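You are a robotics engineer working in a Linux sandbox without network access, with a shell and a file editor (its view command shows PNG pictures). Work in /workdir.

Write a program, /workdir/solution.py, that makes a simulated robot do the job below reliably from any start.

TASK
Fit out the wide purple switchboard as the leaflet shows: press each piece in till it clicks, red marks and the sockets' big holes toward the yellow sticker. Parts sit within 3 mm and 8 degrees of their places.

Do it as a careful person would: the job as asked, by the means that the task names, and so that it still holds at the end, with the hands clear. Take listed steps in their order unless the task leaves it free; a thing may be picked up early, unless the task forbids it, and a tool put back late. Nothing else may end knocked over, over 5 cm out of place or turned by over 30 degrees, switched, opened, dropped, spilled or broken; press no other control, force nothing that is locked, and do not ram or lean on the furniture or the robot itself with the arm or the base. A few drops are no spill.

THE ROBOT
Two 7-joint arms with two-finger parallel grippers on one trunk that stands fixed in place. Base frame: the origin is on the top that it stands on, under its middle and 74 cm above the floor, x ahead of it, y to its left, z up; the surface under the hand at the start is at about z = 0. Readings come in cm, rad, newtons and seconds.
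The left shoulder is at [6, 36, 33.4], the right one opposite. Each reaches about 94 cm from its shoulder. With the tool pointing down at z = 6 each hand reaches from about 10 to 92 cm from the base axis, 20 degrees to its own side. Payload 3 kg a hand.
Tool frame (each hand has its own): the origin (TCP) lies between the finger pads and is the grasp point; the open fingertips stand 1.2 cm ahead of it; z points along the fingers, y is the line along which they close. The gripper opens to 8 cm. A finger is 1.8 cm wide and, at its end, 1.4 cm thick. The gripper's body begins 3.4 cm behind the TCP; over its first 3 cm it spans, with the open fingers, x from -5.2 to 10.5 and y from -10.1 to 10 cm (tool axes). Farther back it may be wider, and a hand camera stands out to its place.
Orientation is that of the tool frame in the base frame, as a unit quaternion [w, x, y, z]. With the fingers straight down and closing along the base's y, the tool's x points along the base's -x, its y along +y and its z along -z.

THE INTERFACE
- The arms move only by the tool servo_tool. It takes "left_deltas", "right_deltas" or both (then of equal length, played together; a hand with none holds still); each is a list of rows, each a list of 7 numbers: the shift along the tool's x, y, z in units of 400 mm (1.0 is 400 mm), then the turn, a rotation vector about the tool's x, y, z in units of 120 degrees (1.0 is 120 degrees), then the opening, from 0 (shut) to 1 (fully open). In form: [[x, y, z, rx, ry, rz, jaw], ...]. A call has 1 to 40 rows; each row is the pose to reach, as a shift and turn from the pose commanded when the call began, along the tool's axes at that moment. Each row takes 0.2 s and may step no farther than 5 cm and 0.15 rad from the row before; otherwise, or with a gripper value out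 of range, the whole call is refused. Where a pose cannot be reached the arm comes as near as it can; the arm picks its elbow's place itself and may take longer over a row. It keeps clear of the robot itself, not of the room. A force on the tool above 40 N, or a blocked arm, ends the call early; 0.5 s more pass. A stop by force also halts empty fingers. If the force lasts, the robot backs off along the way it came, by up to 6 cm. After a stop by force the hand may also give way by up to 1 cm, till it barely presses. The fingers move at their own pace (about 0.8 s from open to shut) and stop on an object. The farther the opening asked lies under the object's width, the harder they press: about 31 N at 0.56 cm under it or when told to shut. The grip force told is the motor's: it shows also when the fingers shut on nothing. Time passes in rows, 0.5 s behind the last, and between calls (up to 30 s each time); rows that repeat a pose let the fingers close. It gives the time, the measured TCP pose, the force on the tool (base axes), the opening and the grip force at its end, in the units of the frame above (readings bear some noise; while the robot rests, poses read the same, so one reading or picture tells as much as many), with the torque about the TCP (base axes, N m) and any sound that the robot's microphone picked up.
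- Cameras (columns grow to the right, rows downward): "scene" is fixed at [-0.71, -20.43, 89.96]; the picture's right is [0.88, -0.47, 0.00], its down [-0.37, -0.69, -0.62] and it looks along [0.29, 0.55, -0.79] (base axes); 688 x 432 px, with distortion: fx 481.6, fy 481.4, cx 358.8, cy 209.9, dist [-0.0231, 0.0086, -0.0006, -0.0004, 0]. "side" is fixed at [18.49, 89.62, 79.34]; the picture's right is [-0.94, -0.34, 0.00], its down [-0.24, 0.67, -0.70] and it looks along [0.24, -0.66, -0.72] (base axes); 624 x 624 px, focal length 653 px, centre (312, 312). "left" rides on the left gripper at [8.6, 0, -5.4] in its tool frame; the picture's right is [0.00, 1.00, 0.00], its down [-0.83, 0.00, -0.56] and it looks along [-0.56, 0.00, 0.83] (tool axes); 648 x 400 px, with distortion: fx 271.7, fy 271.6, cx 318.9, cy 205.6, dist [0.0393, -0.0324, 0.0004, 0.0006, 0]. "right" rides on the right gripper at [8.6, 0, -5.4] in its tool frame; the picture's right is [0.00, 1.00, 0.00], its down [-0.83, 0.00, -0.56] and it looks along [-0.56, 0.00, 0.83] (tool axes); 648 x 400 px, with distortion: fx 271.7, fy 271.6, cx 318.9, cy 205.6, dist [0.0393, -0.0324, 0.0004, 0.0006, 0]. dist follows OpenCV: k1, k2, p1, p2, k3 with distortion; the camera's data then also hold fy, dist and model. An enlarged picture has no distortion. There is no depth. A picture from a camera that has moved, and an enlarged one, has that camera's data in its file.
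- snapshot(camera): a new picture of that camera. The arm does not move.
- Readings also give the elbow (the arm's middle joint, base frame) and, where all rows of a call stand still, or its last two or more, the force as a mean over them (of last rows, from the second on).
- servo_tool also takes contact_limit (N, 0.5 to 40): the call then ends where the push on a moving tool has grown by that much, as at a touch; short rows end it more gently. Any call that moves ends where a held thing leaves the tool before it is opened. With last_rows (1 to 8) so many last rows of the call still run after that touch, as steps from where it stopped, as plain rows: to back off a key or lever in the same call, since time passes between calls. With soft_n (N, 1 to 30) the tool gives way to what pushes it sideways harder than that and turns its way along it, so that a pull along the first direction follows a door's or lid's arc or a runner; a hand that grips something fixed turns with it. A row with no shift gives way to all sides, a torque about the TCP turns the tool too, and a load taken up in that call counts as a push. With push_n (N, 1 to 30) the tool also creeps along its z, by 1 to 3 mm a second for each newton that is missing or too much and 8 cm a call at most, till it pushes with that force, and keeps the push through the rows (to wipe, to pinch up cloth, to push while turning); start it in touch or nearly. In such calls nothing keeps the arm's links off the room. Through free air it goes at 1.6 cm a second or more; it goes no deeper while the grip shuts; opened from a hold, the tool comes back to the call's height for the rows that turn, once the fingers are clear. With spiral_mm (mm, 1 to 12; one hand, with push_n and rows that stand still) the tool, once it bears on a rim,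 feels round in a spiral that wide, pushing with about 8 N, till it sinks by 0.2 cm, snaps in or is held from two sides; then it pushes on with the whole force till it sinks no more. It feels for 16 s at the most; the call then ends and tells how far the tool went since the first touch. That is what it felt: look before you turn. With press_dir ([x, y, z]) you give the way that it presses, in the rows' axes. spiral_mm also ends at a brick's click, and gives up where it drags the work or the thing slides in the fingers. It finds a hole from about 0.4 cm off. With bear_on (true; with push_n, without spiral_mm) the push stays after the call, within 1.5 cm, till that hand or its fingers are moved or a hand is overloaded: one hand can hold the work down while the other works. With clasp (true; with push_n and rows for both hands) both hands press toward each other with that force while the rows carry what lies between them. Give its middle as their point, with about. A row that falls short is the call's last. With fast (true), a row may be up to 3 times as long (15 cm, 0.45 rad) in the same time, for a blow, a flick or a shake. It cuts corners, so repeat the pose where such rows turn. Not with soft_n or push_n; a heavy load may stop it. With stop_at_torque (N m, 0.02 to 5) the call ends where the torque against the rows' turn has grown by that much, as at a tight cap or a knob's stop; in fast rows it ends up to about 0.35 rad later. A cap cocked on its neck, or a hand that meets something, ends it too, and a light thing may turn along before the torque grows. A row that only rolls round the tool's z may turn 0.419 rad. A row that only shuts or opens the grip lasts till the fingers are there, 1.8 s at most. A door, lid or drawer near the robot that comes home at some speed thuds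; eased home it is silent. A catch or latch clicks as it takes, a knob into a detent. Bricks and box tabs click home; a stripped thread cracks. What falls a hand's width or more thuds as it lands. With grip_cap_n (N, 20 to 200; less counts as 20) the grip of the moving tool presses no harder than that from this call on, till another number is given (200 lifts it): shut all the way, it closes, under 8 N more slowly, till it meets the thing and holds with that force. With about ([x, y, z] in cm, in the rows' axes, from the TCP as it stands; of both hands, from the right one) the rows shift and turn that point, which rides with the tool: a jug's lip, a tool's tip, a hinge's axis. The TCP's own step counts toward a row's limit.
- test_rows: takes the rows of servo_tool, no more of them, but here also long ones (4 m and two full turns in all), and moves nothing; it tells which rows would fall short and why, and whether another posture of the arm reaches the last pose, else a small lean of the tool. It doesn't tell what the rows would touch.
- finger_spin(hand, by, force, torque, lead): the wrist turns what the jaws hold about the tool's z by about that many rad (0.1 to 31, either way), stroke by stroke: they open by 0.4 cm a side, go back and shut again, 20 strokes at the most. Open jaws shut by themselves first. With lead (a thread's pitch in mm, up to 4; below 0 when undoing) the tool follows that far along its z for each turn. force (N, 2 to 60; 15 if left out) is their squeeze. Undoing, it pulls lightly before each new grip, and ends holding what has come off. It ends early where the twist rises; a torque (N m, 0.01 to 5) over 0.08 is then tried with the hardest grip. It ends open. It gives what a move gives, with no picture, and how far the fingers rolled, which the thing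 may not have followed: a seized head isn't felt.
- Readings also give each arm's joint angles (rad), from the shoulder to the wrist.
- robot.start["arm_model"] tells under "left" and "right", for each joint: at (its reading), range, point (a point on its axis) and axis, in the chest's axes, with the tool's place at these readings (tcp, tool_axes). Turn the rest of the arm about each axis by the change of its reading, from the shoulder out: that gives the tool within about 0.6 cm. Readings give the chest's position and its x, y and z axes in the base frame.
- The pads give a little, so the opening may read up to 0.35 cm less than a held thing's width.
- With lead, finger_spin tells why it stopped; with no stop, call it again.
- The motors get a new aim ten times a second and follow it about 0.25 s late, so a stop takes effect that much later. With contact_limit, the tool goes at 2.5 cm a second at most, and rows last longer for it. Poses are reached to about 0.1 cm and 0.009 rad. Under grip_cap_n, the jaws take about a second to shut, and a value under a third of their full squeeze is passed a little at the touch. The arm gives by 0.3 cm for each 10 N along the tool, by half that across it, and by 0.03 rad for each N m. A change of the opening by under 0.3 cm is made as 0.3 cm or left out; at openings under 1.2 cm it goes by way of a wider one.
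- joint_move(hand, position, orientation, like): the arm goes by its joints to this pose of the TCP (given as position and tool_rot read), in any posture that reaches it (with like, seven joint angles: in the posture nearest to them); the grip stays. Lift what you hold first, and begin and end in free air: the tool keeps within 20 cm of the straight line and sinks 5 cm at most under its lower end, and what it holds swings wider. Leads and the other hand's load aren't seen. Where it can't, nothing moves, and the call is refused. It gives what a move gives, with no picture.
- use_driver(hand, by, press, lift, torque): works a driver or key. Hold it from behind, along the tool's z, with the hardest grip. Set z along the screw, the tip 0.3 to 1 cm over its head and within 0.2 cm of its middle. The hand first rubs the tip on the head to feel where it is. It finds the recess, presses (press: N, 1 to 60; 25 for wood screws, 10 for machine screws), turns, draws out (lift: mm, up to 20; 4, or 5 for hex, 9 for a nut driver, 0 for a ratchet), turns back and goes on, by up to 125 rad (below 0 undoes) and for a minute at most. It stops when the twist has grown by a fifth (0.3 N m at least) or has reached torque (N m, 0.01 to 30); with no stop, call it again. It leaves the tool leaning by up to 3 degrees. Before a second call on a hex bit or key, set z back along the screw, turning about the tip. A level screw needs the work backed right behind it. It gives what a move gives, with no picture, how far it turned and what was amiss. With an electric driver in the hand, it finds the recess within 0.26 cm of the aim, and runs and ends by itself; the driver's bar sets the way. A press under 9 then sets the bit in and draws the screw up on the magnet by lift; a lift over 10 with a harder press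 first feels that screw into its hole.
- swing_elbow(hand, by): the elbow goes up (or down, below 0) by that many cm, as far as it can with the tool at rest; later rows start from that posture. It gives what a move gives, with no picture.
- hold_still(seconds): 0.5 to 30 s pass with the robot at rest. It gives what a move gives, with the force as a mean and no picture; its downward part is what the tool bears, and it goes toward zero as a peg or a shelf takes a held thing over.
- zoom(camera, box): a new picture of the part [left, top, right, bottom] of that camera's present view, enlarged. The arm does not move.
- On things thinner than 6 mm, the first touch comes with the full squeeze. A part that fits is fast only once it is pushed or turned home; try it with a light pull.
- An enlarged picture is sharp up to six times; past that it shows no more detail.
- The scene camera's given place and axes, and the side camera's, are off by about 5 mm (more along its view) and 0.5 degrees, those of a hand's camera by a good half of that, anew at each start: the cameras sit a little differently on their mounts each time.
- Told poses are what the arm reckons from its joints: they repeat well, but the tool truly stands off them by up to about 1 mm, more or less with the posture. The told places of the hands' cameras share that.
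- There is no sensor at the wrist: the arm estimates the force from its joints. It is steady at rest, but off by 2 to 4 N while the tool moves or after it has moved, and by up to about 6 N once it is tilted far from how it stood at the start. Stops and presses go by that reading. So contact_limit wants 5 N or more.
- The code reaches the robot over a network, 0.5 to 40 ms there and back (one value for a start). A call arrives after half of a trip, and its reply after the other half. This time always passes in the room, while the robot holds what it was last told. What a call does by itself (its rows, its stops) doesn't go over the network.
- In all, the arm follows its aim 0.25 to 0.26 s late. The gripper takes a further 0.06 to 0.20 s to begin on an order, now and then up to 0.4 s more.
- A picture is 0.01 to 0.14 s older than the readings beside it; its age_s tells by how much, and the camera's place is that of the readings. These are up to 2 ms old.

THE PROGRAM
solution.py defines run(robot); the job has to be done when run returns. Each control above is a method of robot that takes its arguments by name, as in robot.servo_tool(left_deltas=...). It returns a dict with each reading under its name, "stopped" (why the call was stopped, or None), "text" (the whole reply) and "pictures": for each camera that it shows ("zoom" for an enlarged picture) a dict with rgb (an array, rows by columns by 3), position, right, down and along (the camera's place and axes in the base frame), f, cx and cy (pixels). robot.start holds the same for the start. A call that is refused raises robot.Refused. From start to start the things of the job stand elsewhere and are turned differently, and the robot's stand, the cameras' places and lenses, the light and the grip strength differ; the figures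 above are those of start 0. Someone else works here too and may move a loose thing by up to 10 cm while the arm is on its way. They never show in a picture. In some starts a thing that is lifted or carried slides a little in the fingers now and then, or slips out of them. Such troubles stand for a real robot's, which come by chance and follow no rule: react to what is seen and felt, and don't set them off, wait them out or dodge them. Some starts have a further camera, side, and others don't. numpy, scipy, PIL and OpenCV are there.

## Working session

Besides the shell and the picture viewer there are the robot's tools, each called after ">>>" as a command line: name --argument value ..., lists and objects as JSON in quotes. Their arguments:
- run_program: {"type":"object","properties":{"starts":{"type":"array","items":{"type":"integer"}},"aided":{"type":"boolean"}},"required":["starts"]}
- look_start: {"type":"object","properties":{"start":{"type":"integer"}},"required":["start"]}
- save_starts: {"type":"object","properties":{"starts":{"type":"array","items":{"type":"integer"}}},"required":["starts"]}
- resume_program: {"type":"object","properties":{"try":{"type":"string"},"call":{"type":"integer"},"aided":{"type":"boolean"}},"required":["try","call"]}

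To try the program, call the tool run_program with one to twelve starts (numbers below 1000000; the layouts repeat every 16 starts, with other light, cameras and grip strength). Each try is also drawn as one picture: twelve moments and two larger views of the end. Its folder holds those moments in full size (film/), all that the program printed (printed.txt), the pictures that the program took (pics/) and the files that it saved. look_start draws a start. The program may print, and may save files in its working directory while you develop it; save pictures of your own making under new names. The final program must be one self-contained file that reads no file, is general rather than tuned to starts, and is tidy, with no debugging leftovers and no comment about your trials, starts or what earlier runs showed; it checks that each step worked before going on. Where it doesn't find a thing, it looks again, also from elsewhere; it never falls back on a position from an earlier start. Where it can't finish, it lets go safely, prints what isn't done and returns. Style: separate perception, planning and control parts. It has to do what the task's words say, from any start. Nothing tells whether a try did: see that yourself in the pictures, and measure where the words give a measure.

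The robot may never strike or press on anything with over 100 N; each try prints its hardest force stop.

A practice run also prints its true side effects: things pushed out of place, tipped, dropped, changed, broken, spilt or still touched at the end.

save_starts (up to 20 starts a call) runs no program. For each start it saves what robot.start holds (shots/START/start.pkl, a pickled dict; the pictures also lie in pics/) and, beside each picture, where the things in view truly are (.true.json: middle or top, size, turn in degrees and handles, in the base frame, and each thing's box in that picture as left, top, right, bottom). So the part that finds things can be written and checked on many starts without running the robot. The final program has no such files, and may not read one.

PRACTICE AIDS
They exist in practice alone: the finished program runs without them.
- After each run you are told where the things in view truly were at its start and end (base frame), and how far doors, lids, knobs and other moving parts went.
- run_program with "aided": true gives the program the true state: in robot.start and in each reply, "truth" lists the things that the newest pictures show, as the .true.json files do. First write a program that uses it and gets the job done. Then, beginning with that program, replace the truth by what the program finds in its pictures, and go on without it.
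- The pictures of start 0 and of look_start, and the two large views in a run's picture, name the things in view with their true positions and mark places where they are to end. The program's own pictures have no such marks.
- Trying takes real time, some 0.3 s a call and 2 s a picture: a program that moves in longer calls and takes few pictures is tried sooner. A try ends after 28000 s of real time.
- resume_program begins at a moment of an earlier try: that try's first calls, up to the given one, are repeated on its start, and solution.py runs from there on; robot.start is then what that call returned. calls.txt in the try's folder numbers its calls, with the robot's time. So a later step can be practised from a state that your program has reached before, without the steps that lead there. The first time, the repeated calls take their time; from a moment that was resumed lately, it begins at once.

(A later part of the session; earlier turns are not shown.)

```bash
cd /workdir; cat src/d_edges.py
```

```text
# ======================================================================================================
# Perception: fitting a shape's edges to pictures
# ======================================================================================================

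class View:
    """A picture and the camera that took it; mount corrects the told camera pose in its own frame."""

    def __init__(self, picture, mount=np.eye(4)):
        self.rgb = picture["rgb"].astype(np.float32)
        self.size = np.array(self.rgb.shape[1::-1])
        left, _, right = np.linalg.svd(np.array([picture["right"], picture["down"], picture["along"]]).T)
        self.told = pose(picture["position"], left @ right)
        self.focal = np.array([picture["f"], picture.get("fy", picture["f"])], float)
        self.middle = np.array([picture["cx"], picture["cy"]]) - 0.5
        self.lens = picture.get("dist")
        self.remount(mount)

    def remount(self, mount):
        self.frame = self.told @ mount
        self.eye = self.frame[:3, 3]

    def depth(self, points):
        return (points - self.eye) @ self.frame[:3, 2]

    def project(self, points):
        local = (points - self.eye) @ self.frame[:3, :3]
        flat = local[..., :2] / np.maximum(local[..., 2:], 1e-3)
        if self.lens is not None:
            k1, k2, p1, p2, k3 = self.lens
            x, y = flat[..., 0], flat[..., 1]
            r = np.minimum(x * x + y * y, 2.5)
            bend = np.stack([2 * p1 * x * y + p2 * (r + 2 * x * x), p1 * (r + 2 * y * y) + 2 * p2 * x * y], -1)
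            flat = flat * (1 + r * (k1 + r * (k2 + r * k3)))[..., None] + bend
        return flat * self.focal + self.middle

    def shows(self, points, border=3):
        pixels = self.project(points)
        return ((pixels >= border) & (pixels <= self.size - 1 - border)).all(-1) & (self.depth(points) > 1)

    def at(self, pixels, image=None):
        """Interpolated values at pixels of shape (rows, columns, 2)."""
        image = self.rgb if image is None else image
        return cv2.remap(image, pixels.astype(np.float32), None, cv2.INTER_LINEAR, borderMode=cv2.BORDER_REPLICATE)

    def colour(self, points):
        return self.at(self.project(np.atleast_2d(points))[None])[0]

    def slopes(self, blur):
        """Colour gradients along columns and rows, scaled to the relative step of a sharp edge."""
        smooth = cv2.GaussianBlur(self.rgb, (0, 0), blur)
        scale = 2.5 * np.hypot(blur, 0.8) / (smooth.mean(2, keepdims=True) + 20)
        return [cv2.Sobel(smooth, cv2.CV_32F, *order, scale=1 / 8) * scale for order in ((1, 0), (0, 1))]


def hidden(points, eye, frame, boxes, grow):
    """Which of the points lie behind which of the boxes that ride on frame, as seen from eye."""
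    back = inverse(frame)
    start, rays = carry(back, eye), carry(back, points) - carry(back, eye)
    rays = np.where(abs(rays) < 1e-9, 1e-9, rays)[:, None]
    ends = [(boxes[:, 0] + side * (boxes[:, 1] + grow) - start) / rays for side in (-1, 1)]
    enter, leave = np.minimum(*ends).max(-1), np.maximum(*ends).min(-1)
    return (enter < leave) & (enter < 1) & (leave > 0)


class Outline:
    """The samples of a shape's edges that one view can see, in the shape's frame."""

    def __init__(self, shape, frame, view, screens=()):
        eye = carry(inverse(frame), view.eye)
        point, along, one, other, tint = (shape.edges[:, 3 * i:3 * i + 3] for i in range(5))
        radius, printed, weight, owner = shape.edges[:, 15:].T
        out = unit(np.cross(along, point - eye))
        out *= np.where((out * np.where(printed[:, None], one, one + other)).sum(1) < 0, -1, 1)[:, None]
        point = point + radius[:, None] * out
        rim = ((out * one).sum(1) >= 0) & ((out * other).sum(1) >= 0)
        keep = np.where(printed, ((eye - point) * other).sum(1) > 0, rim)
        if len(shape.boxes):
            behind = hidden(point, eye, np.eye(4), shape.boxes, -0.06)
            keep &= ~(behind & (owner[:, None] != np.arange(len(shape.boxes)))).any(1)
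        for screen_frame, boxes in screens:
            keep &= ~hidden(carry(frame, point), view.eye, screen_frame, boxes, 0.08).any(1)
        self.view, self.all = view, weight[keep].sum()
        keep &= view.shows(carry(frame, point))
        self.points, self.tint, self.weight = point[keep], tint[keep], weight[keep]
        world = carry(frame, self.points)
        self.pixels = view.project(world)
        self.tangent = unit(view.project(carry(frame, self.points + 0.01 * along[keep])) - self.pixels)
        outward = view.project(carry(frame, self.points + 0.01 * out[keep])) - self.pixels
        self.normal = self.tangent[:, ::-1] * (1, -1)
        self.normal *= np.sign((self.normal * outward).sum(1))[:, None]
        self.scale = view.focal[0] / view.depth(world)

    def strength(self, step):
        """0 to 1 for colour steps (samples on the last axis but one) taken outward across the edge."""
        size = np.linalg.norm(step, axis=-1)
        return size / (size + 0.15) * np.where((step * self.tint).sum(-1) <= 0, 1, 0.35)

    def measure(self, reach):
        """Offsets in pixels to the likeliest edge within reach (cm) of each sample, and their strengths."""
        width = np.maximum(reach * self.scale, 1.5)
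        steps = span(np.ceil(width.max()) + 3, 0.5)
        lines = self.pixels + steps[:, None, None] * self.normal
        profile = np.mean([self.view.at(lines + side * self.tangent) for side in range(-2, 3)], axis=0)
        slope = gaussian_filter1d(profile, 1.6, axis=0, order=1) * 2
        size = np.linalg.norm(slope, axis=-1)
        strength = self.strength(slope * 3 / (profile.mean(-1, keepdims=True) + 20))
        peaks = (size >= np.roll(size, 1, 0)) & (size > np.roll(size, -1, 0)) & (abs(steps[:, None]) <= width)
        best = (peaks * strength ** 2 * np.exp(-0.5 * (steps[:, None] / width) ** 2)).argmax(0)
        index = np.arange(len(best))
        before, here, after = size[best - 1, index], size[best, index], size[(best + 1) % len(steps), index]
        offset = steps[best] + 0.25 * (before - after) / np.minimum(before - 2 * here + after, -1e-6)
        found = peaks[best, index]
        return offset * found, strength[best, index] * found


@dataclass
class Fit:
    frame: np.ndarray
    support: float      # share of the visible edges that the pictures confirm
    seen: float         # number of samples that they confirm
    spread: np.ndarray  # covariance of shift and turn


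def displaced(frame, change, axes):
    """The frame shifted by change[:3] and turned about its origin by change[3:], both along axes."""
    return pose(frame[:3, 3] + axes @ change[:3], turned(axes @ change[3:]) @ frame[:3, :3])


def refine(shape, frame, views, doubt, reaches, screens=(), axes=np.eye(3), prior=None, slack=0.025):
    """Draws the shape onto the edges near it. doubt is how far shift and turn may leave the prior,
    and slack how far an edge may lie off and still count."""
    prior = frame if prior is None else prior
    stiffness = np.diag(1 / np.square(doubt))
    fit = Fit(frame, 0.0, 0.0, np.linalg.inv(stiffness))
    for reach in reaches:
        outlines = [outline for outline in (Outline(shape, frame, view, screens) for view in views)
                    if len(outline.points)]
        if not outlines:
            return fit
        rows, offsets, strengths, weights, scales = [], [], [], [], []
        for outline in outlines:
            nudged = [outline.view.project(carry(displaced(frame, 1e-4 * e, axes), outline.points)) for e in np.eye(6)]
            rows.append(((np.array(nudged) - outline.pixels) * outline.normal).sum(-1).T / 1e-4)
            offset, strength = outline.measure(reach)
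            offsets.append(offset), strengths.append(strength)
            weights.append(outline.weight), scales.append(outline.scale)
        rows, offset, strength, weight, scale = map(np.concatenate, (rows, offsets, strengths, weights, scales))
        noise = np.hypot(0.9, slack * scale) / 3
        drift = np.r_[axes.T @ (frame[:3, 3] - prior[:3, 3]), axes.T @ rotvec(frame[:3, :3] @ prior[:3, :3].T)]
        change = np.zeros(6)
        for share in (1, 0.5, 0.3, 0.2, 0.2):
            miss = offset - rows @ change
            trust = weight * strength ** 2 / (1 + (miss / np.maximum(share * reach * scale, noise)) ** 2) ** 2
            normal = rows.T * (0.25 * trust / noise ** 2)
            spread = np.linalg.inv(normal @ rows + stiffness)
            change = spread @ (normal @ offset - stiffness @ drift)
        frame = displaced(frame, change, axes)
        agrees = weight * np.clip(2 * strength - 0.3, 0, 1) * (abs(offset - rows @ change) < 3 * noise)
        fit = Fit(frame, agrees.sum() / weight.sum(), agrees.sum(), spread)
    return fit


def sweep(shape, frames, shifts, views, step, screens=(), keep=4):
    """The best few of the poses made by moving each of the frames by each of the shifts, step apart."""
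    slopes = [view.slopes(np.clip(0.5 * step * view.focal[0] / max(view.depth(frames[0][:3, 3]), 5), 1, 8))
              for view in views]
    ranked = []
    for frame in frames:
        total, count = np.zeros(len(shifts)), 1e-6
        for view, (by_column, by_row) in zip(views, slopes):
            outline = Outline(shape, frame, view, screens)
            if len(outline.points):
                pixels = view.project(carry(frame, outline.points) + shifts[:, None])
                du, dv = view.at(pixels, by_column), view.at(pixels, by_row)
                across = du * outline.normal[:, :1] + dv * outline.normal[:, 1:]
                aligned = (across ** 2).sum(-1) / ((du ** 2 + dv ** 2).sum(-1) + 1e-9)
                inside = ((pixels >= 0) & (pixels < view.size)).all(-1)
                total += (outline.strength(across) * aligned ** 2 * inside) @ outline.weight
                count += outline.weight.sum()
        ranked += [(total[i] / max(count, 15), pose(shifts[i]) @ frame) for i in np.argsort(-total)[:3 * keep]]
    best = []
    for _, frame in sorted(ranked, key=lambda entry: -entry[0]):
        gaps = [apart(frame, other) for other in best]
        if len(best) < keep and all(distance > 2.1 * step or angle > 12 * DEG for distance, angle in gaps):
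            best.append(frame)
    return best
```

```bash
cd /workdir; cat src/e_find.py src/f_reach.py
```

```text
# ======================================================================================================
# Perception: finding the things
# ======================================================================================================

def camera_mount(view, opening):
    """The mount that puts the fingers' pads where the view shows them, or None."""
    tool, pads, axes = view.told @ inverse(CAMERA), pad_shape(opening), view.told[:3, :3]
    frames = [pose(depth * axes[:, 2]) @ tool for depth in span(1.8, 0.2)]
    fits = [refine(pads, frame, [view], [1] * 3 + [0.004] * 3, (0.25, 0.15, 0.08, 0.04, 0.04), prior=tool)
            for frame in sweep(pads, frames, grid(span(1.2, 0.1), span(1.2, 0.1), [0]) @ axes.T, [view], 0.1)]
    fit = max(fits, key=lambda fit: fit.seen)
    return inverse(view.told) @ tool @ inverse(fit.frame) @ view.frame if fit.support > 0.75 else None


def ramp(value, zero, one):
    return np.clip((value - zero) / (one - zero), 0, 1)


def hue(rgb, tint):
    """How much of the tint the colours have, whatever their brightness."""
    return rgb @ (tint - tint.mean()).astype(np.float32) / (rgb.mean(-1) + 10)


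def visible(points, view, screens):
    seen = view.shows(points)
    for frame, boxes in screens:
        seen &= ~hidden(points, view.eye, frame, boxes, 0.1).any(1)
    return seen


def colours(points, views, screens):
    return np.concatenate([view.colour(points)[visible(points, view, screens)] for view in views])


def likeness(kind, frame, views, screens=()):
    """0 to 1: how well the worst of the kind's spots has its colour; of the red ones, which may glare, the best."""
    found = {name: colours(carry(frame, spots), views, screens) for name, spots in kind.spots.items()}
    if not all(map(len, found.values())):
        return 0.0
    white = np.percentile(found["pale"], 80, axis=0) + 1 if "pale" in found else np.full(3, 150.0)
    worst = ramp(abs(hue(white, BLUE)), 0.7, 0.45) * ramp(abs(hue(white, PURPLE)), 0.3, 0.2)
    for name, rgb in found.items():
        rgb = 150 * rgb / white
        red, blue, light = hue(rgb, RED), hue(rgb, BLUE), rgb.mean(1) / 150
        grey = ramp(abs(red), 0.45, 0.25)
        marked = ramp(red, 0.1, 0.45)
        scores = {"red": 0.8 * marked.max() + 0.2 * marked.mean(), "blue": ramp(blue, 0.2, 0.6), "dark": grey * ramp(light, 0.95, 0.6),
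                  "grey": grey, "pale": np.minimum(ramp(light, 0.35, 0.75), ramp(abs(red), 0.3, 0.1))}
        worst = min(worst, scores[name].min())
    return float(worst)


def stands_out(kind, frame, views, screens):
    """0 to 1: whether the face differs from what lies round it, on every side that shows but one."""
    if kind is KNOB:
        return 1.0
    steps, half = [], np.r_[kind.size, 0] / 2
    for out in (X, Y, -X, -Y):
        rim = Z * kind.top + half * out + span(0.6, 0.3)[:, None] * half * np.cross(Z, out)
        inside, outside = (colours(carry(frame, rim + offset * out), views, screens) for offset in (-0.22, 1.0))
        if len(inside) and len(outside):
            inside, outside = np.median(inside, axis=0), np.median(outside, axis=0)
            steps.append((inside - outside) @ (BLUE if kind is FUSE else PALE) / (inside.mean() + 10))
    scores = ramp(np.sort(steps), 0.03, 0.15)
    return float(scores[1] * (0.6 + 0.4 * scores[0])) if len(steps) > 2 else 0.0


SURE, LIKELY = 0.6, 0.3                     # scores of a part that is found, and of one worth a closer look
LYING = (1, 1, 0.001, 0.001, 0.001, 0.3)    # the doubt in the pose of a thing that stands on a known level


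def lookalikes(kind):
    """The kinds with the same outline, this one first."""
    return [kind] + [other for other in KINDS if other is not kind and (other.size, other.top) == (kind.size, kind.top)]


def recognise(kind, frame, views, screens=(), doubt=LYING):
    """The part whose outline is near the frame. Its colours tell whether it is of another kind or turned round."""
    reaches = (0.4, 0.25, 0.15, 0.1)
    frame = refine(kind.shape, frame, views, doubt, reaches, screens).frame
    options = [(other, frame @ turn) for other in lookalikes(kind) for turn in other.turns()]
    looks = [likeness(*option, views, screens) for option in options]
    kind, frame = options[np.argmax(looks) if max(looks) > looks[0] + 0.1 else 0]
    fit = refine(kind.shape, frame, views, doubt, reaches[1:], screens)
    looks = likeness(kind, fit.frame, views, screens) * stands_out(kind, fit.frame, views, screens)
    outline = fit.support * ramp(fit.seen, 8, 20)
    return Part(kind, fit.frame, outline * looks, outline)


def part_near(kind, frame, views, reach, swing, screens=(), doubt=LYING):
    """The part that lies within reach and swing of where one of this kind is expected."""
    step = max(reach / 10, 0.15)
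    frames = [frame @ level((0, 0, 0), yaw) for yaw in span(swing, 10 * DEG)]
    starts = sweep(kind.shape, frames, grid(span(reach, step), span(reach, step), [0]), views, step, screens, keep=3)
    return max((recognise(kind, start, views, screens, doubt) for start in starts), key=lambda part: part.score + part.outline)


def part_in_hand(kind, hold, view, opening):
    """The fit of the held part, which may have slid along the pads or turned between them."""
    tool = view.told @ inverse(CAMERA)
    axes, screens, expected = tool[:3, :3], [(tool, finger_boxes(opening))], tool @ hold
    doubt = (0.3, 0.015, 0.3, 0.012, 0.05, 0.3 if kind is KNOB else 0.012)
    starts = sweep(kind.silhouette, [expected], grid(span(0.9, 0.1), [0], span(0.7, 0.1)) @ axes.T, [view], 0.1, screens)
    fits = [refine(kind.silhouette, start, [view], doubt, (0.15, 0.1, 0.06, 0.04, 0.04), screens, axes, expected)
            for start in [expected] + starts]
    return max(fits, key=lambda fit: fit.seen * (1 - 0.15 * apart(fit.frame, expected)[0]))


def part_in_place(kind, seat, view, screens):
    """The fit of a part that stands in its place, however deep."""
    doubt = (0.04, 0.04, 1, 0.02, 0.02, 0.2 if kind is KNOB else 0.03)
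    return max((refine(kind.body, raised(seat, height), [view], doubt, (0.12, 0.08, 0.04, 0.04), screens)
                for height in np.arange(0, kind.sink, 0.12)), key=lambda fit: fit.support)


def on_the_top(board):
    return level((*board[:2, 3], BOARD_SIZE[2]), yaw_of(board))


def board_near(frame, fitted, views, reach, swing, screens=()):
    """The fit of the board within reach and swing of the frame."""
    shape, step = assembly(tuple(fitted)), max(reach / 12, 0.2)
    frames = [frame @ level((0, 0, 0), yaw) for yaw in span(swing, 2 * DEG)]
    starts = sweep(shape, frames, grid(span(reach, step), span(reach, step), [0]), views, step, screens, keep=2)
    doubt, reaches = (2, 2, 0.3, 0.008, 0.008, 0.1), [r for r in (0.6, 0.4, 0.2, 0.1, 0.06, 0.04) if r <= 2 * step]
    return max((refine(shape, start, views, doubt, reaches, screens) for start in starts), key=lambda fit: fit.seen)


def board_tracked(frame, fitted, view, screens):
    """The fit of the board, which may have slid a little since the same camera saw it whole."""
    doubt = (0.3, 0.3, 0.04, 0.002, 0.002, 0.02)
    return refine(assembly(tuple(fitted)), frame, [view], doubt, (0.3, 0.2, 0.1, 0.06, 0.04), screens)


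class Overhead:
    """The views from one point, laid flat onto a level plane."""
    CORNER, EXTENT = np.array([-8.0, -45.0]), np.array([80, 125])

    def __init__(self, views, height, cell):
        self.eye, self.cell = views[0].eye, cell
        xs, ys = (low + np.arange(0, extent, cell) for low, extent in zip(self.CORNER, self.EXTENT))
        self.points = grid(xs, ys, [height]).reshape(len(xs), len(ys), 3)
        self.rgb = np.zeros(self.points.shape, np.float32)
        for view in views:
            smooth = cv2.GaussianBlur(view.rgb, (0, 0), 0.4 * cell * view.focal[0] / (self.eye[2] - height))
            inside = view.shows(self.points, 0)
            self.rgb[inside] = view.at(view.project(self.points), smooth)[inside]

    def under(self, point, top, level_height):
        """Where a thing stands on that level if its top, this high over it, shows at the point."""
        return self.eye + (point - self.eye) * (level_height + top - self.eye[2]) / (point[2] - self.eye[2]) - Z * top

    def peaks(self, score, least, spacing):
        reach = 2 * int(spacing / self.cell) + 1
        found = np.argwhere((score >= cv2.dilate(score, np.ones((reach, reach)))) & (score > least))
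        return sorted(map(tuple, found), key=lambda index: -score[index])

    def blobs(self, tint, radius, least):
        """Points that have more of the tint than their surroundings."""
        near, far = (cv2.GaussianBlur(hue(self.rgb, tint), (0, 0), r / self.cell) for r in (radius, 5 * radius))
        return [self.points[index] for index in self.peaks(near - far, least, 2)]

    def rectangles(self, signal, size, least):
        """Middles and yaws of the rectangles of this size in which the signal is higher than round them."""
        side = int(np.hypot(*signal.shape))
        middle = np.array(signal.shape[::-1]) / 2
        smooth = cv2.GaussianBlur(signal, (0, 0), 1)
        best, yaws = np.zeros_like(signal), np.zeros_like(signal)
        for yaw in range(0, 90, 5):
            warp = cv2.getRotationMatrix2D(middle, -yaw, 1)
            warp[:, 2] += side / 2 - middle
            image = cv2.warpAffine(smooth, warp, (side, side))
            slopes = [cv2.Sobel(image, cv2.CV_32F, *order, scale=1 / 8) for order in ((0, 1), (1, 0))]
            steep = cv2.magnitude(*slopes)
            rises = [slope * slope * slope / (steep * steep * (steep + 0.04) + 1e-9) for slope in slopes]
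            for quarter in (0, 1):
                rows, columns = np.roll(size, quarter) / self.cell
                lines = cv2.blur(rises[0], (int(0.4 * columns) * 2 + 1, 1)), cv2.blur(rises[1], (1, int(0.4 * rows) * 2 + 1))
                sides = [sign * np.roll(lines[axis], sign * round(length / 2), axis)
                         for axis, length in enumerate((rows, columns)) for sign in (1, -1)]
                score = sum(sides) / 6 + functools.reduce(np.minimum, sides) / 3
                score = cv2.warpAffine(score, warp, signal.shape[::-1], flags=cv2.WARP_INVERSE_MAP | cv2.INTER_LINEAR)
                yaws[score > best] = (yaw + 90 * quarter) * DEG
                best = np.maximum(best, score)
        return [(self.points[index], yaws[index]) for index in self.peaks(best, least, min(size) / 2)]


def find_board(views, fitted, screens):
    plan = Overhead(views, BOARD_SIZE[2], 0.5)
    fits = [board_near(level(point, yaw + half_turn), fitted, views, 1.5, 4 * DEG, screens)
            for point, yaw in plan.rectangles(hue(plan.rgb, PURPLE), BOARD_SIZE[:2], 0.2)[:2] for half_turn in (0, np.pi)]
    return max((fit for fit in fits if fit.support > 0.5), key=lambda fit: fit.seen, default=None)


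def find_leaflets(sights):
    """The poses of the leaflets that stand along the far side of the top."""
    views, screens = [view for views, _ in sights for view in views], [fingers for _, fingers in sights]
    fits, shifts = [], grid(span(12, 0.8), span(8, 0.8), [0])
    for y in range(-64, 100, 16):
        frames = [level((50, y, 0), yaw - np.pi / 2) @ pose(turn=rot(0, LEAFLET_SLOPE)) for yaw in span(9 * DEG, 3 * DEG)]
        fits += [refine(LEAFLET, frame, views, (3, 3, 0.01, 0.003, 0.003, 0.1), (1.5, 1, 0.8), screens, slack=0.4)
                 for frame in sweep(LEAFLET, frames, shifts, views, 0.8, screens, keep=1)]
    leaflets = []
    for fit in sorted(fits, key=lambda fit: -fit.seen * fit.support):
        if fit.support > 0.55 and fit.seen > 25 and all(apart(fit.frame, other)[0] > 40 for other in leaflets):
            face = carry(fit.frame, grid(span(20, 1), np.arange(1, 32), [0]))
            before = carry(fit.frame, grid(span(20, 1), [0], [0])) - 3 * X
            sheet, ground = (colours(points, views, screens) @ PALE for points in (face, before))
            if len(sheet) and len(ground) and np.median(sheet) > 1.16 * np.median(ground):
                leaflets.append(fit.frame)
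    return leaflets


def find_parts(views, screens, height=0.0):
    """The parts that stand on the level of this height. screens are the known things that hide some of it."""
    plan = Overhead(views, height + 1.9, 0.14)
    parts = []

    def showing(point):
        shown = [view for view in views if view.shows(point + span(3, 3)[:, None] * (1, 1, 0), 0).any()]
        return shown if any(visible(point[None], view, screens)[0] for view in shown) else []

    light = np.log(plan.rgb[..., 1] + 20)
    for kinds in ((BLANK,), (SOCKET, REGULATOR)):
        for (point, yaw), kind in itertools.product(plan.rectangles(light, kinds[0].size, 0.3)[:40], kinds):
            if showing(point):
                frame = level(plan.under(point, kind.top, height), yaw)
                parts.append(recognise(kind, frame, showing(point), screens))
    plates = [part for part in parts if part.score > LIKELY]
    for kind, points, swing in ((KNOB, plan.blobs(RED, 0.2, 0.12), 0), (FUSE, plan.blobs(BLUE, 0.6, 0.2), np.pi / 2)):
        points = [point for point in points if showing(point) and not any(plate.covers(point, 0) for plate in plates)]
        parts += [part_near(kind, pose(plan.under(point, kind.top, height)), showing(point), 1.2, swing, screens)
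                  for point in points[:20]]
    return parts


def find_parts_on_board(views, fingers, world):
    return []


def likeliest(parts, kinds):
    """For each of the kinds the best of the parts that does not lie where a better one does."""
    chosen, taken, wanted = [], [], list(kinds)
    for part in sorted(parts, key=lambda part: -part.score):
        if part.score > LIKELY and all(not other.covers(part.frame[:3, 3], 1.0) for other in taken):
            taken.append(part)
            if part.kind in wanted:
                wanted.remove(part.kind)
                chosen.append(part)
    return chosen


def find_clutter(sights, fixed, world):
    """Points where the strongly coloured things of other jobs may stand: no view shows the bare top behind them."""
    points = grid(np.arange(0, 68), np.arange(-45, 80), (2.5, 4, 5.5))
    views, screens = [view for views, _ in sights for view in views], [fingers for _, fingers in sights]
    known = fixed + world.large_things() + world.small_things()
    around = carry(world.board, grid(span(20, 2), span(14, 2), [-BOARD_SIZE[2]]))
    top = np.median(colours(around, views, known + screens), axis=0) + 1
    coloured, bare = np.zeros((2, len(points)), bool)
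    for view in views:
        index = np.flatnonzero(view.shows(points) & ~bare)
        if len(index):
            rgb = view.colour(points[index]) / top
            strong = (np.ptp(rgb, axis=1) > 0.6 * rgb.mean(1) + 0.05) & (rgb[:, 1] < rgb.max(1))
            index, strong = (values[visible(points[index], view, screens)] for values in (index, strong))
            bare[index[~strong]] = True
            index = index[strong]
            behind = view.eye + (points[index] - view.eye) * view.eye[2] / (view.eye[2] - points[index, 2:])
            explained = [hidden(behind, view.eye, frame, boxes, 1.2).any(1) for frame, boxes in known]
            coloured[index[~np.any(explained, axis=0)]] = True
    return points[coloured & ~bare]


# ======================================================================================================
# Planning: postures and the room that they need
# ======================================================================================================

class Solids:
    """Boxes in the base frame, from pairs of a frame (or many frames) and the boxes that ride on it."""

    def __init__(self, things):
        turns, centres, halves = [], [], []
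        for frames, boxes in things:
            frames = np.reshape(frames, (-1, 4, 4))
            turns.append(np.repeat(frames[:, :3, :3], len(boxes), axis=0))
            centres.append((boxes[:, 0] @ frames[:, :3, :3].transpose(0, 2, 1) + frames[:, None, :3, 3]).reshape(-1, 3))
            halves.append(np.tile(boxes[:, 1], (len(frames), 1)))
        self.turns, self.centres, self.halves = map(np.concatenate, (turns, centres, halves))

    def distances(self, points):
        """From each point to each box; below zero inside it."""
        local = (points @ self.turns.transpose(1, 0, 2).reshape(3, -1)).reshape(*points.shape[:-1], len(self.centres), 3)
        beyond = abs(local - np.einsum("mi,mij->mj", self.centres, self.turns)) - self.halves
        return np.linalg.norm(np.maximum(beyond, 0), axis=-1) + np.minimum(beyond.max(-1), 0)

    def gap(self, other, limit=4.0):
        """The least room between these boxes and the other's, by separating axes; limit at the most."""
        mine, theirs = np.nonzero(other.distances(self.centres) < np.linalg.norm(self.halves, axis=1)[:, None] + limit)
        if not len(mine):
            return limit
        a, b = self.turns[mine].transpose(0, 2, 1), other.turns[theirs].transpose(0, 2, 1)
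        axes = unit(np.concatenate([a, b, np.cross(a[:, :, None], b[:, None]).reshape(-1, 9, 3)], axis=1))
        room = abs(axes @ (self.centres[mine] - other.centres[theirs])[..., None])
        for sides, halves in ((a, self.halves[mine]), (b, other.halves[theirs])):
            room -= abs(axes @ sides.transpose(0, 2, 1)) @ halves[..., None]
        room[np.linalg.norm(axes, axis=-1) < 0.5] = -np.inf
        return min(limit, room.max(1).min())


class Chain:
    """The kinematics of one arm. A posture is a row of seven joint angles."""

    def __init__(self, start, name):
        model = start["arm_model"][name]
        self.shoulder = np.array(start["chest position"]) + np.array(model["point"][1]) @ np.array(start["chest axes"])
        self.low, self.high = np.array(model["range"]).T
        self.high[3] -= 0.08
        self.signs = np.where(np.arange(7) % 2, 1, np.sign(model["axis"][0][2]))
        self.link = ARM_BALLS[:, 0].astype(int)

    def forward(self, postures):
        """The tool's poses and the centres of the arm's balls."""
        angles = np.atleast_2d(postures) * self.signs
        turns = [rot(2, np.zeros(len(angles)))]
        for joint in range(7):
            turns.append(turns[-1] @ rot(1 if joint % 2 else 2, angles[:, joint]))
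        elbow = turns[3] @ UPPER_ARM
        wrist = elbow + turns[4] @ FOREARM
        tool = wrist + turns[6] @ WRIST
        origins = [0 * elbow] * 4 + [elbow - turns[4] @ UPPER_ARM, wrist - turns[5] @ (UPPER_ARM + FOREARM),
                                     wrist - turns[6] @ (UPPER_ARM + FOREARM),
                                     tool - turns[7] @ (UPPER_ARM + FOREARM + WRIST)]
        balls = np.einsum("knij,kj->nki", np.array(turns)[self.link], ARM_BALLS[:, 1:4])
        tools = np.tile(np.eye(4), (len(angles), 1, 1))
        tools[:, :3, :3], tools[:, :3, 3] = turns[7], tool + self.shoulder
        return tools, balls + np.array(origins)[self.link].transpose(1, 0, 2) + self.shoulder

    def postures(self, tool):
        """Postures that reach the pose, over the last joint's range in four branches; NaN where there is none."""
        q7 = np.linspace(self.low[6], self.high[6], 145) * self.signs[6]
        sixth = tool[:3, :3] @ rot(2, -q7)
        wrist = tool[:3, 3] - sixth @ WRIST - self.shoulder
        upper, fore = np.linalg.norm(UPPER_ARM), np.linalg.norm(FOREARM)
        found = []
        with np.errstate(invalid="ignore"):
            bend = np.arccos(((wrist ** 2).sum(1) - upper ** 2 - fore ** 2) / (2 * upper * fore))
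            q4 = np.arctan2(*UPPER_ARM[::2]) - np.arctan2(*FOREARM[::2]) + bend
            in_fourth, in_sixth = rot(1, -q4) @ UPPER_ARM + FOREARM, np.einsum("nji,nj->ni", sixth, wrist)
            swing = np.arccos(in_fourth[:, 2] / np.hypot(in_sixth[:, 0], in_sixth[:, 2]))
            for wrist_side, shoulder_side in itertools.product((1, -1), (1, -1)):
                q6 = (wrist_side * swing - np.arctan2(in_sixth[:, 0], in_sixth[:, 2]) + 1.8) % (2 * np.pi) - 1.8
                in_fifth = np.einsum("nij,nj->ni", rot(1, q6), in_sixth) * np.sign(in_fourth[:, :1])
                q5 = -np.arctan2(in_fifth[:, 1], in_fifth[:, 0])
                third = shoulder_side * sixth @ rot(1, -q6) @ rot(2, -q5) @ rot(1, -q4)
                q1, q3 = np.arctan2(third[:, 1, 2], third[:, 0, 2]), np.arctan2(third[:, 2, 1], -third[:, 2, 0])
                q2 = shoulder_side * np.arccos(np.clip(shoulder_side * third[:, 2, 2], -1, 1))
                found.append(np.stack([q1, q2, q3, q4, q5, q6, q7], 1) * self.signs)
        return np.concatenate(found)

    def slack(self, postures):
        """How far the postures keep from the joints' limits."""
        return np.nan_to_num(np.minimum(postures - self.low, self.high - postures).min(-1), nan=-1)

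    def folded_up(self, twist):
        """A posture high above the work, pointing ahead; twist turns the shoulder's housings."""
        return np.array([twist, -0.2, -twist, 1.1, 0, 2.2, 0]) * self.signs
```

```bash
cd /workdir; cat src/g_plan.py
```

```text
OTHER = {"left": "right", "right": "left"}
UNSEEN = Shape().solid((120, 0, 14), (200, 400, 28)).solid((117, 0, 50), (100, 400, 200)).boxes
WALL = Shape().solid((50, 0, 50), (100, 400, 200)).boxes
HAND = Solids([(np.eye(4), HAND_BOXES)])


class Room:
    """Tells how freely one arm moves while the other stands still."""

    def __init__(self, chains, name, idle_posture, world, without=()):
        self.name, self.chain = name, chains[name]
        other_tool, (self.other_balls,) = chains[OTHER[name]].forward(idle_posture)
        large = [(np.eye(4), FIXTURES), (other_tool, HAND_BOXES)] + world.large_things()
        if world.leaflets:
            large.append((pose(X * max(carry(leaflet, Y * LEAFLET_SIZE[1])[0] for leaflet in world.leaflets)), WALL))
        else:
            large.append((np.eye(4), UNSEEN))
        self.large = Solids([(frame, boxes[:len(FIXTURES)]) for frame, boxes in large])
        self.all = Solids(large + world.small_things(without))

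    def hand_gap(self, tools, bulk):
        return Solids([(np.asarray(tools) @ offset, boxes) for offset, boxes in bulk]).gap(self.all)

    def arm_gap(self, postures):
        """For each posture the least room of the links, and that between the hand and the robot."""
        tools, balls = self.chain.forward(postures)
        link, radius = self.chain.link, ARM_BALLS[:, 4]
        gaps = [(self.large.distances(balls[:, link > 2]).min(-1) - radius[link > 2]).min(-1)]
        other = np.broadcast_to(self.other_balls, balls.shape)
        for mine, those, theirs in ((link > 2, other, link >= 0), (link > 4, balls, link < 3)):
            between = np.linalg.norm(balls[:, mine, None] - those[:, None, theirs], axis=-1)
            gaps.append((between - radius[mine, None] - radius[theirs]).min((1, 2)))
            local = (those[:, theirs] - tools[:, None, :3, 3]) @ tools[:, :3, :3]
            gaps.append((HAND.distances(local).min(-1) - radius[theirs]).min(-1))
        return np.min(gaps, axis=0)

    def best_posture(self, tools, near):
        """A posture for the first pose from which the arm can go on through the others, and its cost."""
        track = []
        for tool in tools:
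            postures = self.chain.postures(tool)
            postures = postures[self.chain.slack(postures) > 0.04]
            if not len(postures):
                return None, np.inf
            track.append(postures[cdist(track[-1], postures).argmin(1)] if track else postures[::len(postures) // 30 + 1])
        track = np.array(track)
        stride = abs(np.diff(track, axis=0, prepend=track[:1])).max((0, 2))
        gap = self.arm_gap(track.reshape(-1, 7)).reshape(len(tools), -1).min(0)
        cost = (4 * np.maximum(0.3 - self.chain.slack(track).min(0), 0) + 0.6 * np.maximum(4 - gap, 0) + stride
                + 0.2 * abs(track[0] - near).max(1) + 0.15 * (track[-1][:, [2, 4]] ** 2).sum(1))
        cost[(gap < 1.2) | (stride > 1)] = np.inf
        return track[0, cost.argmin()], cost.min()

    def free_between(self, start, goal, bulk, hand_margin, arm_margin):
        steps = np.linspace(start, goal, int(abs(goal - start).max() / 0.06) + 2)
        tools = self.chain.forward(steps)[0]
        points = tools[:, :3, 3]
        way = unit(points[-1] - points[0])
        along = np.clip((points - points[0]) @ way, 0, np.linalg.norm(points[-1] - points[0]))
        return (np.linalg.norm(points - points[0] - along[:, None] * way, axis=1).max() < 18
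                and points[:, 2].min() > points[[0, -1], 2].min() - 4
                and self.hand_gap(tools, bulk) >= hand_margin and self.arm_gap(steps).min() >= arm_margin)

    def paths(self, start, goal, bulk):
        """Lists of postures that lead to the goal along straight joint moves, the short ones first."""
        hand_margin = min(2.5, self.hand_gap(self.chain.forward([start, goal])[0], bulk) - 0.3)
        arm_margin = min(2.5, self.arm_gap([start, goal]).min() - 0.3)

        def free(a, b):
            return self.free_between(a, b, bulk, hand_margin, arm_margin)

        if free(start, goal):
            yield [goal]
        random = np.random.default_rng(0)
        vias = start + random.uniform(0, 1, (500, 1)) * (goal - start)
        vias += random.normal(size=vias.shape) * random.uniform(0.05, 0.7, (500, 1))
        vias = vias[self.chain.slack(vias) > 0.06]
        vias = vias[self.arm_gap(vias) > arm_margin + 1]
        from_start, to_goal = [], []
        for via in sorted(vias, key=lambda via: np.linalg.norm(via - start) + np.linalg.norm(via - goal)):
            first, last = free(start, via), free(via, goal)
            if first and last:
                yield [via, goal]
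            elif first or last:
                (from_start if first else to_goal).append(via)
        pairs = sorted(itertools.product(from_start, to_goal), key=lambda pair: np.linalg.norm(pair[0] - pair[1]))
        yield from ([*pair, goal] for pair in pairs[:200] if free(*pair))


# ======================================================================================================
# Planning: grasps and transfers
# ======================================================================================================

HOLD_DEPTH = 0.7       # how far ahead of the TCP the held point lies
HOVER = 3.0            # the length of the straight way in to a stop
TRAVEL_HEIGHT = 14.0
WORK_MIDDLE = np.array([32.0, 5, 0])


@dataclass(eq=False)
class Grasp:
    """A way to hold a part, in the part's frame. Leaning, skewed, off-centre and shallow ones are for cramped spots."""
    kind: Kind
    yaw: float
    pitch: float = 0.0      # round the line along which the fingers close; a half turn comes from behind
    roll: float = 0.0
    skew: float = 0.0
    offset: float = 0.0     # as a share of the way from the middle toward the end
    shallow: bool = False
    by_foot: bool = False
    cost: float = 0.0

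    @property
    def across(self):
        """The axis of the part along which the fingers close."""
        return int(abs(np.cos(self.yaw)) > 0.5)

    @property
    def size(self):
        return self.kind.foot[0] if self.by_foot else self.kind.size

    @property
    def width(self):
        return self.size[self.across]

    @property
    def span(self):
        """The room that the part takes between the fingers as they come in."""
        return (self.width + 1.8 * np.sin(abs(self.skew))) / np.cos(self.skew)

    @property
    def fits(self):
        """Whether the part can be set into its place with it."""
        plain = not (self.pitch or self.roll or self.skew or self.offset or self.shallow or self.by_foot)
        return plain and (self.across == 1 or self.kind.size != NARROW)

    def seen_from(self, turn):
        point = rot(2, self.yaw) @ X * self.offset * (self.size[1 - self.across] / 2 - 0.7)
        point[2] = self.kind.foot[1] if self.by_foot else self.kind.grip
        return inverse(pose(point, turn) @ pose(-Z * (HOLD_DEPTH + 0.3 * self.shallow)))

    def hold(self):
        """The part's pose in the tool's frame as the fingers come in."""
        return self.seen_from(downward(self.yaw + self.skew, self.pitch) @ rot(0, self.roll))

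    def held(self):
        """And once they have squared it."""
        return self.seen_from(downward(self.yaw, self.pitch))


def grasps_of(kind, frame=None):
    """The grasps of an upright part, or of a stray one at the frame, the plain ones first.
    Those of a stray one are the plainer the nearer to upright they can set it down."""
    stray, round_one = frame is not None, kind is KNOB
    skews = (0,) if stray or round_one else (0, -15, 15, -30, 30)
    rolls = (0, -8, 8, -16, 16) if stray else (0, -8, 8)
    grasps = []
    for yaw, pitch in itertools.product(range(0, 360, 15 if round_one else 90), range(-180, 180, 15)):
        turn = (frame[:3, :3] if stray else np.eye(3)) @ downward(yaw * DEG, pitch * DEG)
        lean = np.arccos(min(-turn[2, 2], 1)) / DEG
        if lean > 50:
            continue
        for roll, skew, offset, shallow, by_foot in itertools.product(
                rolls, skews, (0,) if round_one else (0, -1, 1), {False, stray}, {False, abs(pitch) >= 90}):
            cost = (lean / 20 + abs(roll) / 2.7 + abs(skew) / 4 + 2 * abs(offset) + 3 * shallow
                    + max(pitch - 50, -30 - pitch, 0) / 5)
            grasps.append(Grasp(kind, *np.radians([yaw, pitch, roll, skew]), offset, shallow, by_foot, cost))
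    return sorted((grasp for grasp in grasps if grasp.span < FULL_OPENING - 1.2), key=lambda grasp: grasp.cost)


GRASPS = {kind: grasps_of(kind) for kind in KINDS}


def bulk_of(opening, kind=None, hold=None):
    """The hand and what it holds, as pairs of a pose in the tool's frame and the boxes that ride on it."""
    hand = [(np.eye(4), np.concatenate([HAND_BOXES, finger_boxes(opening)]))]
    return hand + [(hold, kind.shape.boxes)] if kind else hand


def lowest(frame, boxes):
    return (carry(frame, boxes[:, 0])[:, 2] - boxes[:, 1] @ abs(frame[2, :3])).min()


def release_pose(grasp, opening):
    """The pose nearest to upright in which the held part can be let go on or just over the top, about the origin."""
    for tilt in np.arange(0, 150, 10) * DEG:
        frame = pose(turn=rot(2, grasp.yaw) @ rot(1, -np.sign(grasp.pitch) * tilt) @ rot(2, -grasp.yaw))
        frame = raised(frame, -lowest(frame, grasp.kind.shape.boxes))
        drop = max(0.3 - lowest(frame @ inverse(grasp.held), bulk_of(opening)[0][1]), 0)
        if drop <= 0.2 + 0.8 * tilt:
            break
    return raised(frame, drop)


def entry_depth(kind, hold):
    """How far the fingers can set the part into its place before they let go."""
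    return min(kind.sink, carry(inverse(hold), TIP * Z)[2]) - 0.3


@dataclass
class Stop:
    """A pose to work at. The arm travels to the posture above it, and the hand comes in by way of hover."""
    tool: np.ndarray
    hover: np.ndarray
    above: np.ndarray
    posture: np.ndarray
    opening: float
    cost: float


@dataclass
class Transfer:
    """One part brought by one hand to a target: its place, or a spot from which it is easier to take."""
    name: str
    part: Part
    grasp: Grasp
    idle: np.ndarray
    pick: Stop
    target: np.ndarray = None
    drop: Stop = None
    place: Place = None

    @property
    def cost(self):
        return self.grasp.cost + self.pick.cost + (self.drop.cost if self.drop else 0)


class Planner:
    """Chooses hand, grasp and postures. It avoids what has failed before."""

    def __init__(self, start, world):
        self.chains = {name: Chain(start, name) for name in OTHER}
        self.world = world
        self.failures = []

    def idle_posture(self, name, point=None):
        """Where the arm waits while the other works at the point: its shoulder's housings turned aside."""
        chain = self.chains[name]
        if point is None or np.linalg.norm((point - chain.shoulder)[:2]) > 30:
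            point = WORK_MIDDLE
        return chain.folded_up(np.clip(np.arctan2(*(point - chain.shoulder)[1::-1]), -2, 2))

    def fixed_things(self):
        return [(np.eye(4), FIXTURES[1:4])] + [(pose(chain.shoulder), FOOT) for chain in self.chains.values()]

    def room(self, name, idle, without=()):
        return Room(self.chains, name, idle, self.world, without)

    def viewpoint(self, point, postures):
        """The hand that best looks straight down from the point, its posture, and that of the other arm."""
        found = []
        for name, yaw in itertools.product(OTHER, np.arange(4) * np.pi / 2):
            idle = self.idle_posture(OTHER[name], point)
            room, turn = self.room(name, idle), downward(yaw, CAMERA_SLANT)
            tool = pose(point - turn @ CAMERA[:3, 3], turn)
            posture, cost = room.best_posture([tool], postures[name])
            if cost < np.inf and room.hand_gap(tool, bulk_of(FULL_OPENING)) > 2.5:
                found.append((cost + 2 * abs(np.sin(yaw)), name, posture, idle))
        return min(found, key=lambda entry: entry[0])[1:] if found else None

    def ways_in(self, room, tool):
        """Pairs of a hover pose and a pose above it, with what they cost."""
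        point = tool[:3, 3]
        outward, inward = unit(np.array([point - room.chain.shoulder, WORK_MIDDLE - point]) * (1, 1, 0))
        axis = -tool[:3, 2]
        backs = [(Z, Z, 0)] if axis[2] > 0.999 else [(axis, Z, 0), (Z, Z, 0.5)] + [(axis, axis, 0)] * bool(axis[2] > 0.6)
        for aside, (back, up, cost) in itertools.product((0 * Z, 6 * outward, 6 * inward, 12 * inward), backs):
            hover = pose(HOVER * back) @ tool
            rise = up * max(TRAVEL_HEIGHT - hover[2, 3], 1) / up[2]
            yield hover, pose(rise + aside) @ hover, cost + np.linalg.norm(aside) / 15

    def stop(self, room, kind, hold, frame, openings, near, margin=0.2):
        """How the hand gets to hold the part at this frame, or None."""
        tool, best = frame @ inverse(hold), None
        gaps = [room.hand_gap(tool, bulk_of(opening)) for opening in openings]
        risks = [5 * max(0.4 - gap, 0) + 0.8 * index if gap >= margin else np.inf for index, gap in enumerate(gaps)]
        if min(risks) == np.inf or room.best_posture([tool], near)[1] == np.inf:
            return None
        opening = openings[np.argmin(risks)]
        empty, loaded = bulk_of(opening), bulk_of(opening, kind, hold)
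        for hover, above, cost in self.ways_in(room, tool):
            if best and best.cost < cost + 1.5:
                continue
            way = [between(hover, above, share) for share in (0, 0.2, 0.4, 0.6, 0.8, 1)]
            if min(room.hand_gap(between(tool, hover, 0.5), empty), room.hand_gap(way, loaded)) >= margin:
                posture, effort = room.best_posture([above, hover, tool], near)
                cost += effort + 0.5 * max(3 - room.hand_gap(above, loaded), 0)
                if cost < (best.cost if best else np.inf):
                    best = Stop(tool, hover, above, posture, opening, cost)
        if best:
            clutter = Solids([(tool, empty[0][1])]).distances(self.world.clutter).min(initial=9)
            best.cost += min(risks) + 6 * np.clip(1.2 - clutter, 0, 1.2) + 6 * sum(
                name == room.name and np.all(np.less(apart(where, tool), (3, 0.2))) for name, where in self.failures)
        return best

    def pick(self, room, idle, part, grasp, near):
        stop = self.stop(room, part.kind, grasp.hold, part.frame, (grasp.span + 1.2, grasp.span + 0.7), near)
        return stop and Transfer(room.name, part, grasp, idle, stop)

    def picks(self, part, postures, grasps, without=()):
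        """The ways to take the part with these grasps, leaving out those far worse than the best."""
        idles = {name: self.idle_posture(OTHER[name], part.frame[:3, 3]) for name in OTHER}
        rooms = [self.room(name, idle, (part, *without)) for name, idle in idles.items()]
        found = []
        for grasp, room in itertools.product(grasps, rooms):
            if grasp.cost > 0.1 and grasp.cost + 0.5 > min((pick.cost for pick in found), default=np.inf):
                break
            pick = self.pick(room, idles[room.name], part, grasp, postures[room.name])
            if pick:
                found.append(pick)
        return sorted(found, key=lambda pick: pick.cost)

    def set_in(self, pick, place):
        """The ways to go on from the pick and set the part into the place."""
        kind, room = place.kind, self.room(pick.name, pick.idle, (pick.part,))
        for half_turns in range(1 if kind.marked else 2):
            target = level(place.point, np.pi * half_turns)
            entered = self.world.board @ raised(target, kind.sink - entry_depth(kind, pick.grasp.hold) + 0.1)
            stop = self.stop(room, kind, pick.grasp.hold, entered, [pick.grasp.width + 0.6], pick.pick.posture, 0)
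            if stop:
                yield replace(pick, target=target, drop=stop, place=place)

    def put_down(self, pick, frame):
        """The way to go on from the pick and set the part down on the top, if the hand can."""
        room = self.room(pick.name, pick.idle, (pick.part,))
        opening = pick.part.kind.size[pick.grasp.across] + 1
        stop = self.stop(room, pick.part.kind, pick.grasp.held, frame, [opening], pick.pick.posture)
        return stop and replace(pick, target=frame, drop=stop)

    def direct(self, part, place, postures):
        grasps = [grasp for grasp in GRASPS[part.kind] if grasp.fits]
        return [way for pick in self.picks(part, postures, grasps) for way in self.set_in(pick, place)]

    def free_spots(self, part):
        """Bare spots on the top between the arms, the roomy and handy ones first."""
        spots = grid(np.arange(18, 46, 3), span(33, 3), [1.0])
        spots = spots[abs(spots[:, 1] - self.world.board[1, 3]) < 32]
        room = Solids(self.world.large_things() + self.world.small_things((part,))).distances(spots).min(-1)
        room = np.minimum(room, cdist(spots[:, :2], self.world.clutter[:, :2]).min(1, initial=99))
        order = np.argsort(0.5 * np.maximum(8 - room, 0) + np.linalg.norm(spots - WORK_MIDDLE, axis=1) / 15)
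        chosen = []
        for spot in spots[order][room[order] > 4.2] * (1, 1, 0):
            if all(np.linalg.norm(spot - other) > 5 for other in chosen):
                chosen.append(spot)
        return chosen

    def by_way_of_the_top(self, part, place, postures):
        """The best way to move the part to a spot from which it can go to its place, and the cost of both legs."""
        picks = self.picks(part, postures, GRASPS[part.kind])[:6]
        best, least, lying = None, np.inf, part.frame
        for count, spot in enumerate(self.free_spots(part)[:10] if picks else []):
            if count >= 2 and best:
                break
            for yaw in yaw_of(self.world.board) + np.arange(8 if part.kind.marked else 4) * np.pi / 4:
                part.frame = level(spot, yaw)
                onward = min((way.cost for way in self.direct(part, place, postures)), default=np.inf)
                for pick, half_turns in itertools.product(picks, range(1 if part.kind.marked else 2)):
                    way = pick.cost + onward + 0.5 < least and self.put_down(pick, level(spot, yaw + np.pi * half_turns))
                    if way and way.cost + onward < least:
                        best, least = way, way.cost + onward
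        part.frame = lying
        return best, least

    def clearing(self, part, postures):
        """A transfer that takes away a neighbour which keeps the fingers from the part."""
        near = [other for other in self.world.loose
                if other is not part and not other.stray and apart(other.frame, part.frame)[0] < 14]
        if self.picks(part, postures, grasps_of(part.kind, part.frame) if part.stray else GRASPS[part.kind], near):
            for other in sorted(near, key=lambda other: apart(other.frame, part.frame)[0]):
                own_place = next(place for place in PLACES[::-1] if place.kind is other.kind)
                way, _ = self.by_way_of_the_top(other, own_place, postures)
                if way:
                    return way
        return None

    def transfer(self, place, postures, working):
        """The next transfer toward filling the place; working is the hand that moved last."""
        parts = [part for part in self.world.loose if part.kind is place.kind and not part.stray]
        ways = [(way, way.cost + (way.name != working)) for part in parts for way in self.direct(part, place, postures)]
        for part in sorted(parts, key=lambda part: np.linalg.norm(part.frame[:3, 3] - WORK_MIDDLE)):
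            if min((cost for _, cost in ways), default=np.inf) > 7 and not any(way and not way.place for way, _ in ways):
                way, cost = self.by_way_of_the_top(part, place, postures)
                ways.append((way, cost + 2))
        way = min(ways, key=lambda entry: entry[1], default=(None,))[0]
        return way or next(filter(None, (self.clearing(part, postures) for part in parts)), None)

    def renewed(self, transfer, near):
        """The same transfer for the world as it is now known, or None if it cannot be done any more."""
        room = self.room(transfer.name, transfer.idle, (transfer.part,))
        pick = self.pick(room, transfer.idle, transfer.part, transfer.grasp, near)
        return pick and self.onward(replace(transfer, pick=pick.pick))

    def onward(self, transfer):
        """The transfer with its second half planned anew, or None."""
        if transfer.place:
            return min(self.set_in(transfer, transfer.place), key=lambda way: way.cost, default=None)
        return self.put_down(transfer, transfer.target)

    def aside(self, transfer):
        """The best way to put the held part down anywhere, as near to upright as can be, or None."""
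        transfer, release = replace(transfer, place=None), release_pose(transfer.grasp, FULL_OPENING)
        ways = []
        for count, spot in enumerate(self.free_spots(transfer.part)[:10]):
            if count < 2 or not ways:
                ways += filter(None, (self.put_down(transfer, level(spot, yaw) @ release) for yaw in np.arange(8) * np.pi / 4))
        return min(ways, key=lambda way: way.cost, default=None)

    def rescue(self, part, postures):
        """A transfer that brings a stray part onto the top, upright or nearer to it, or None."""
        picks = self.picks(part, postures, grasps_of(part.kind, part.frame))
        return next(filter(None, map(self.aside, picks)), None) or self.clearing(part, postures)
```

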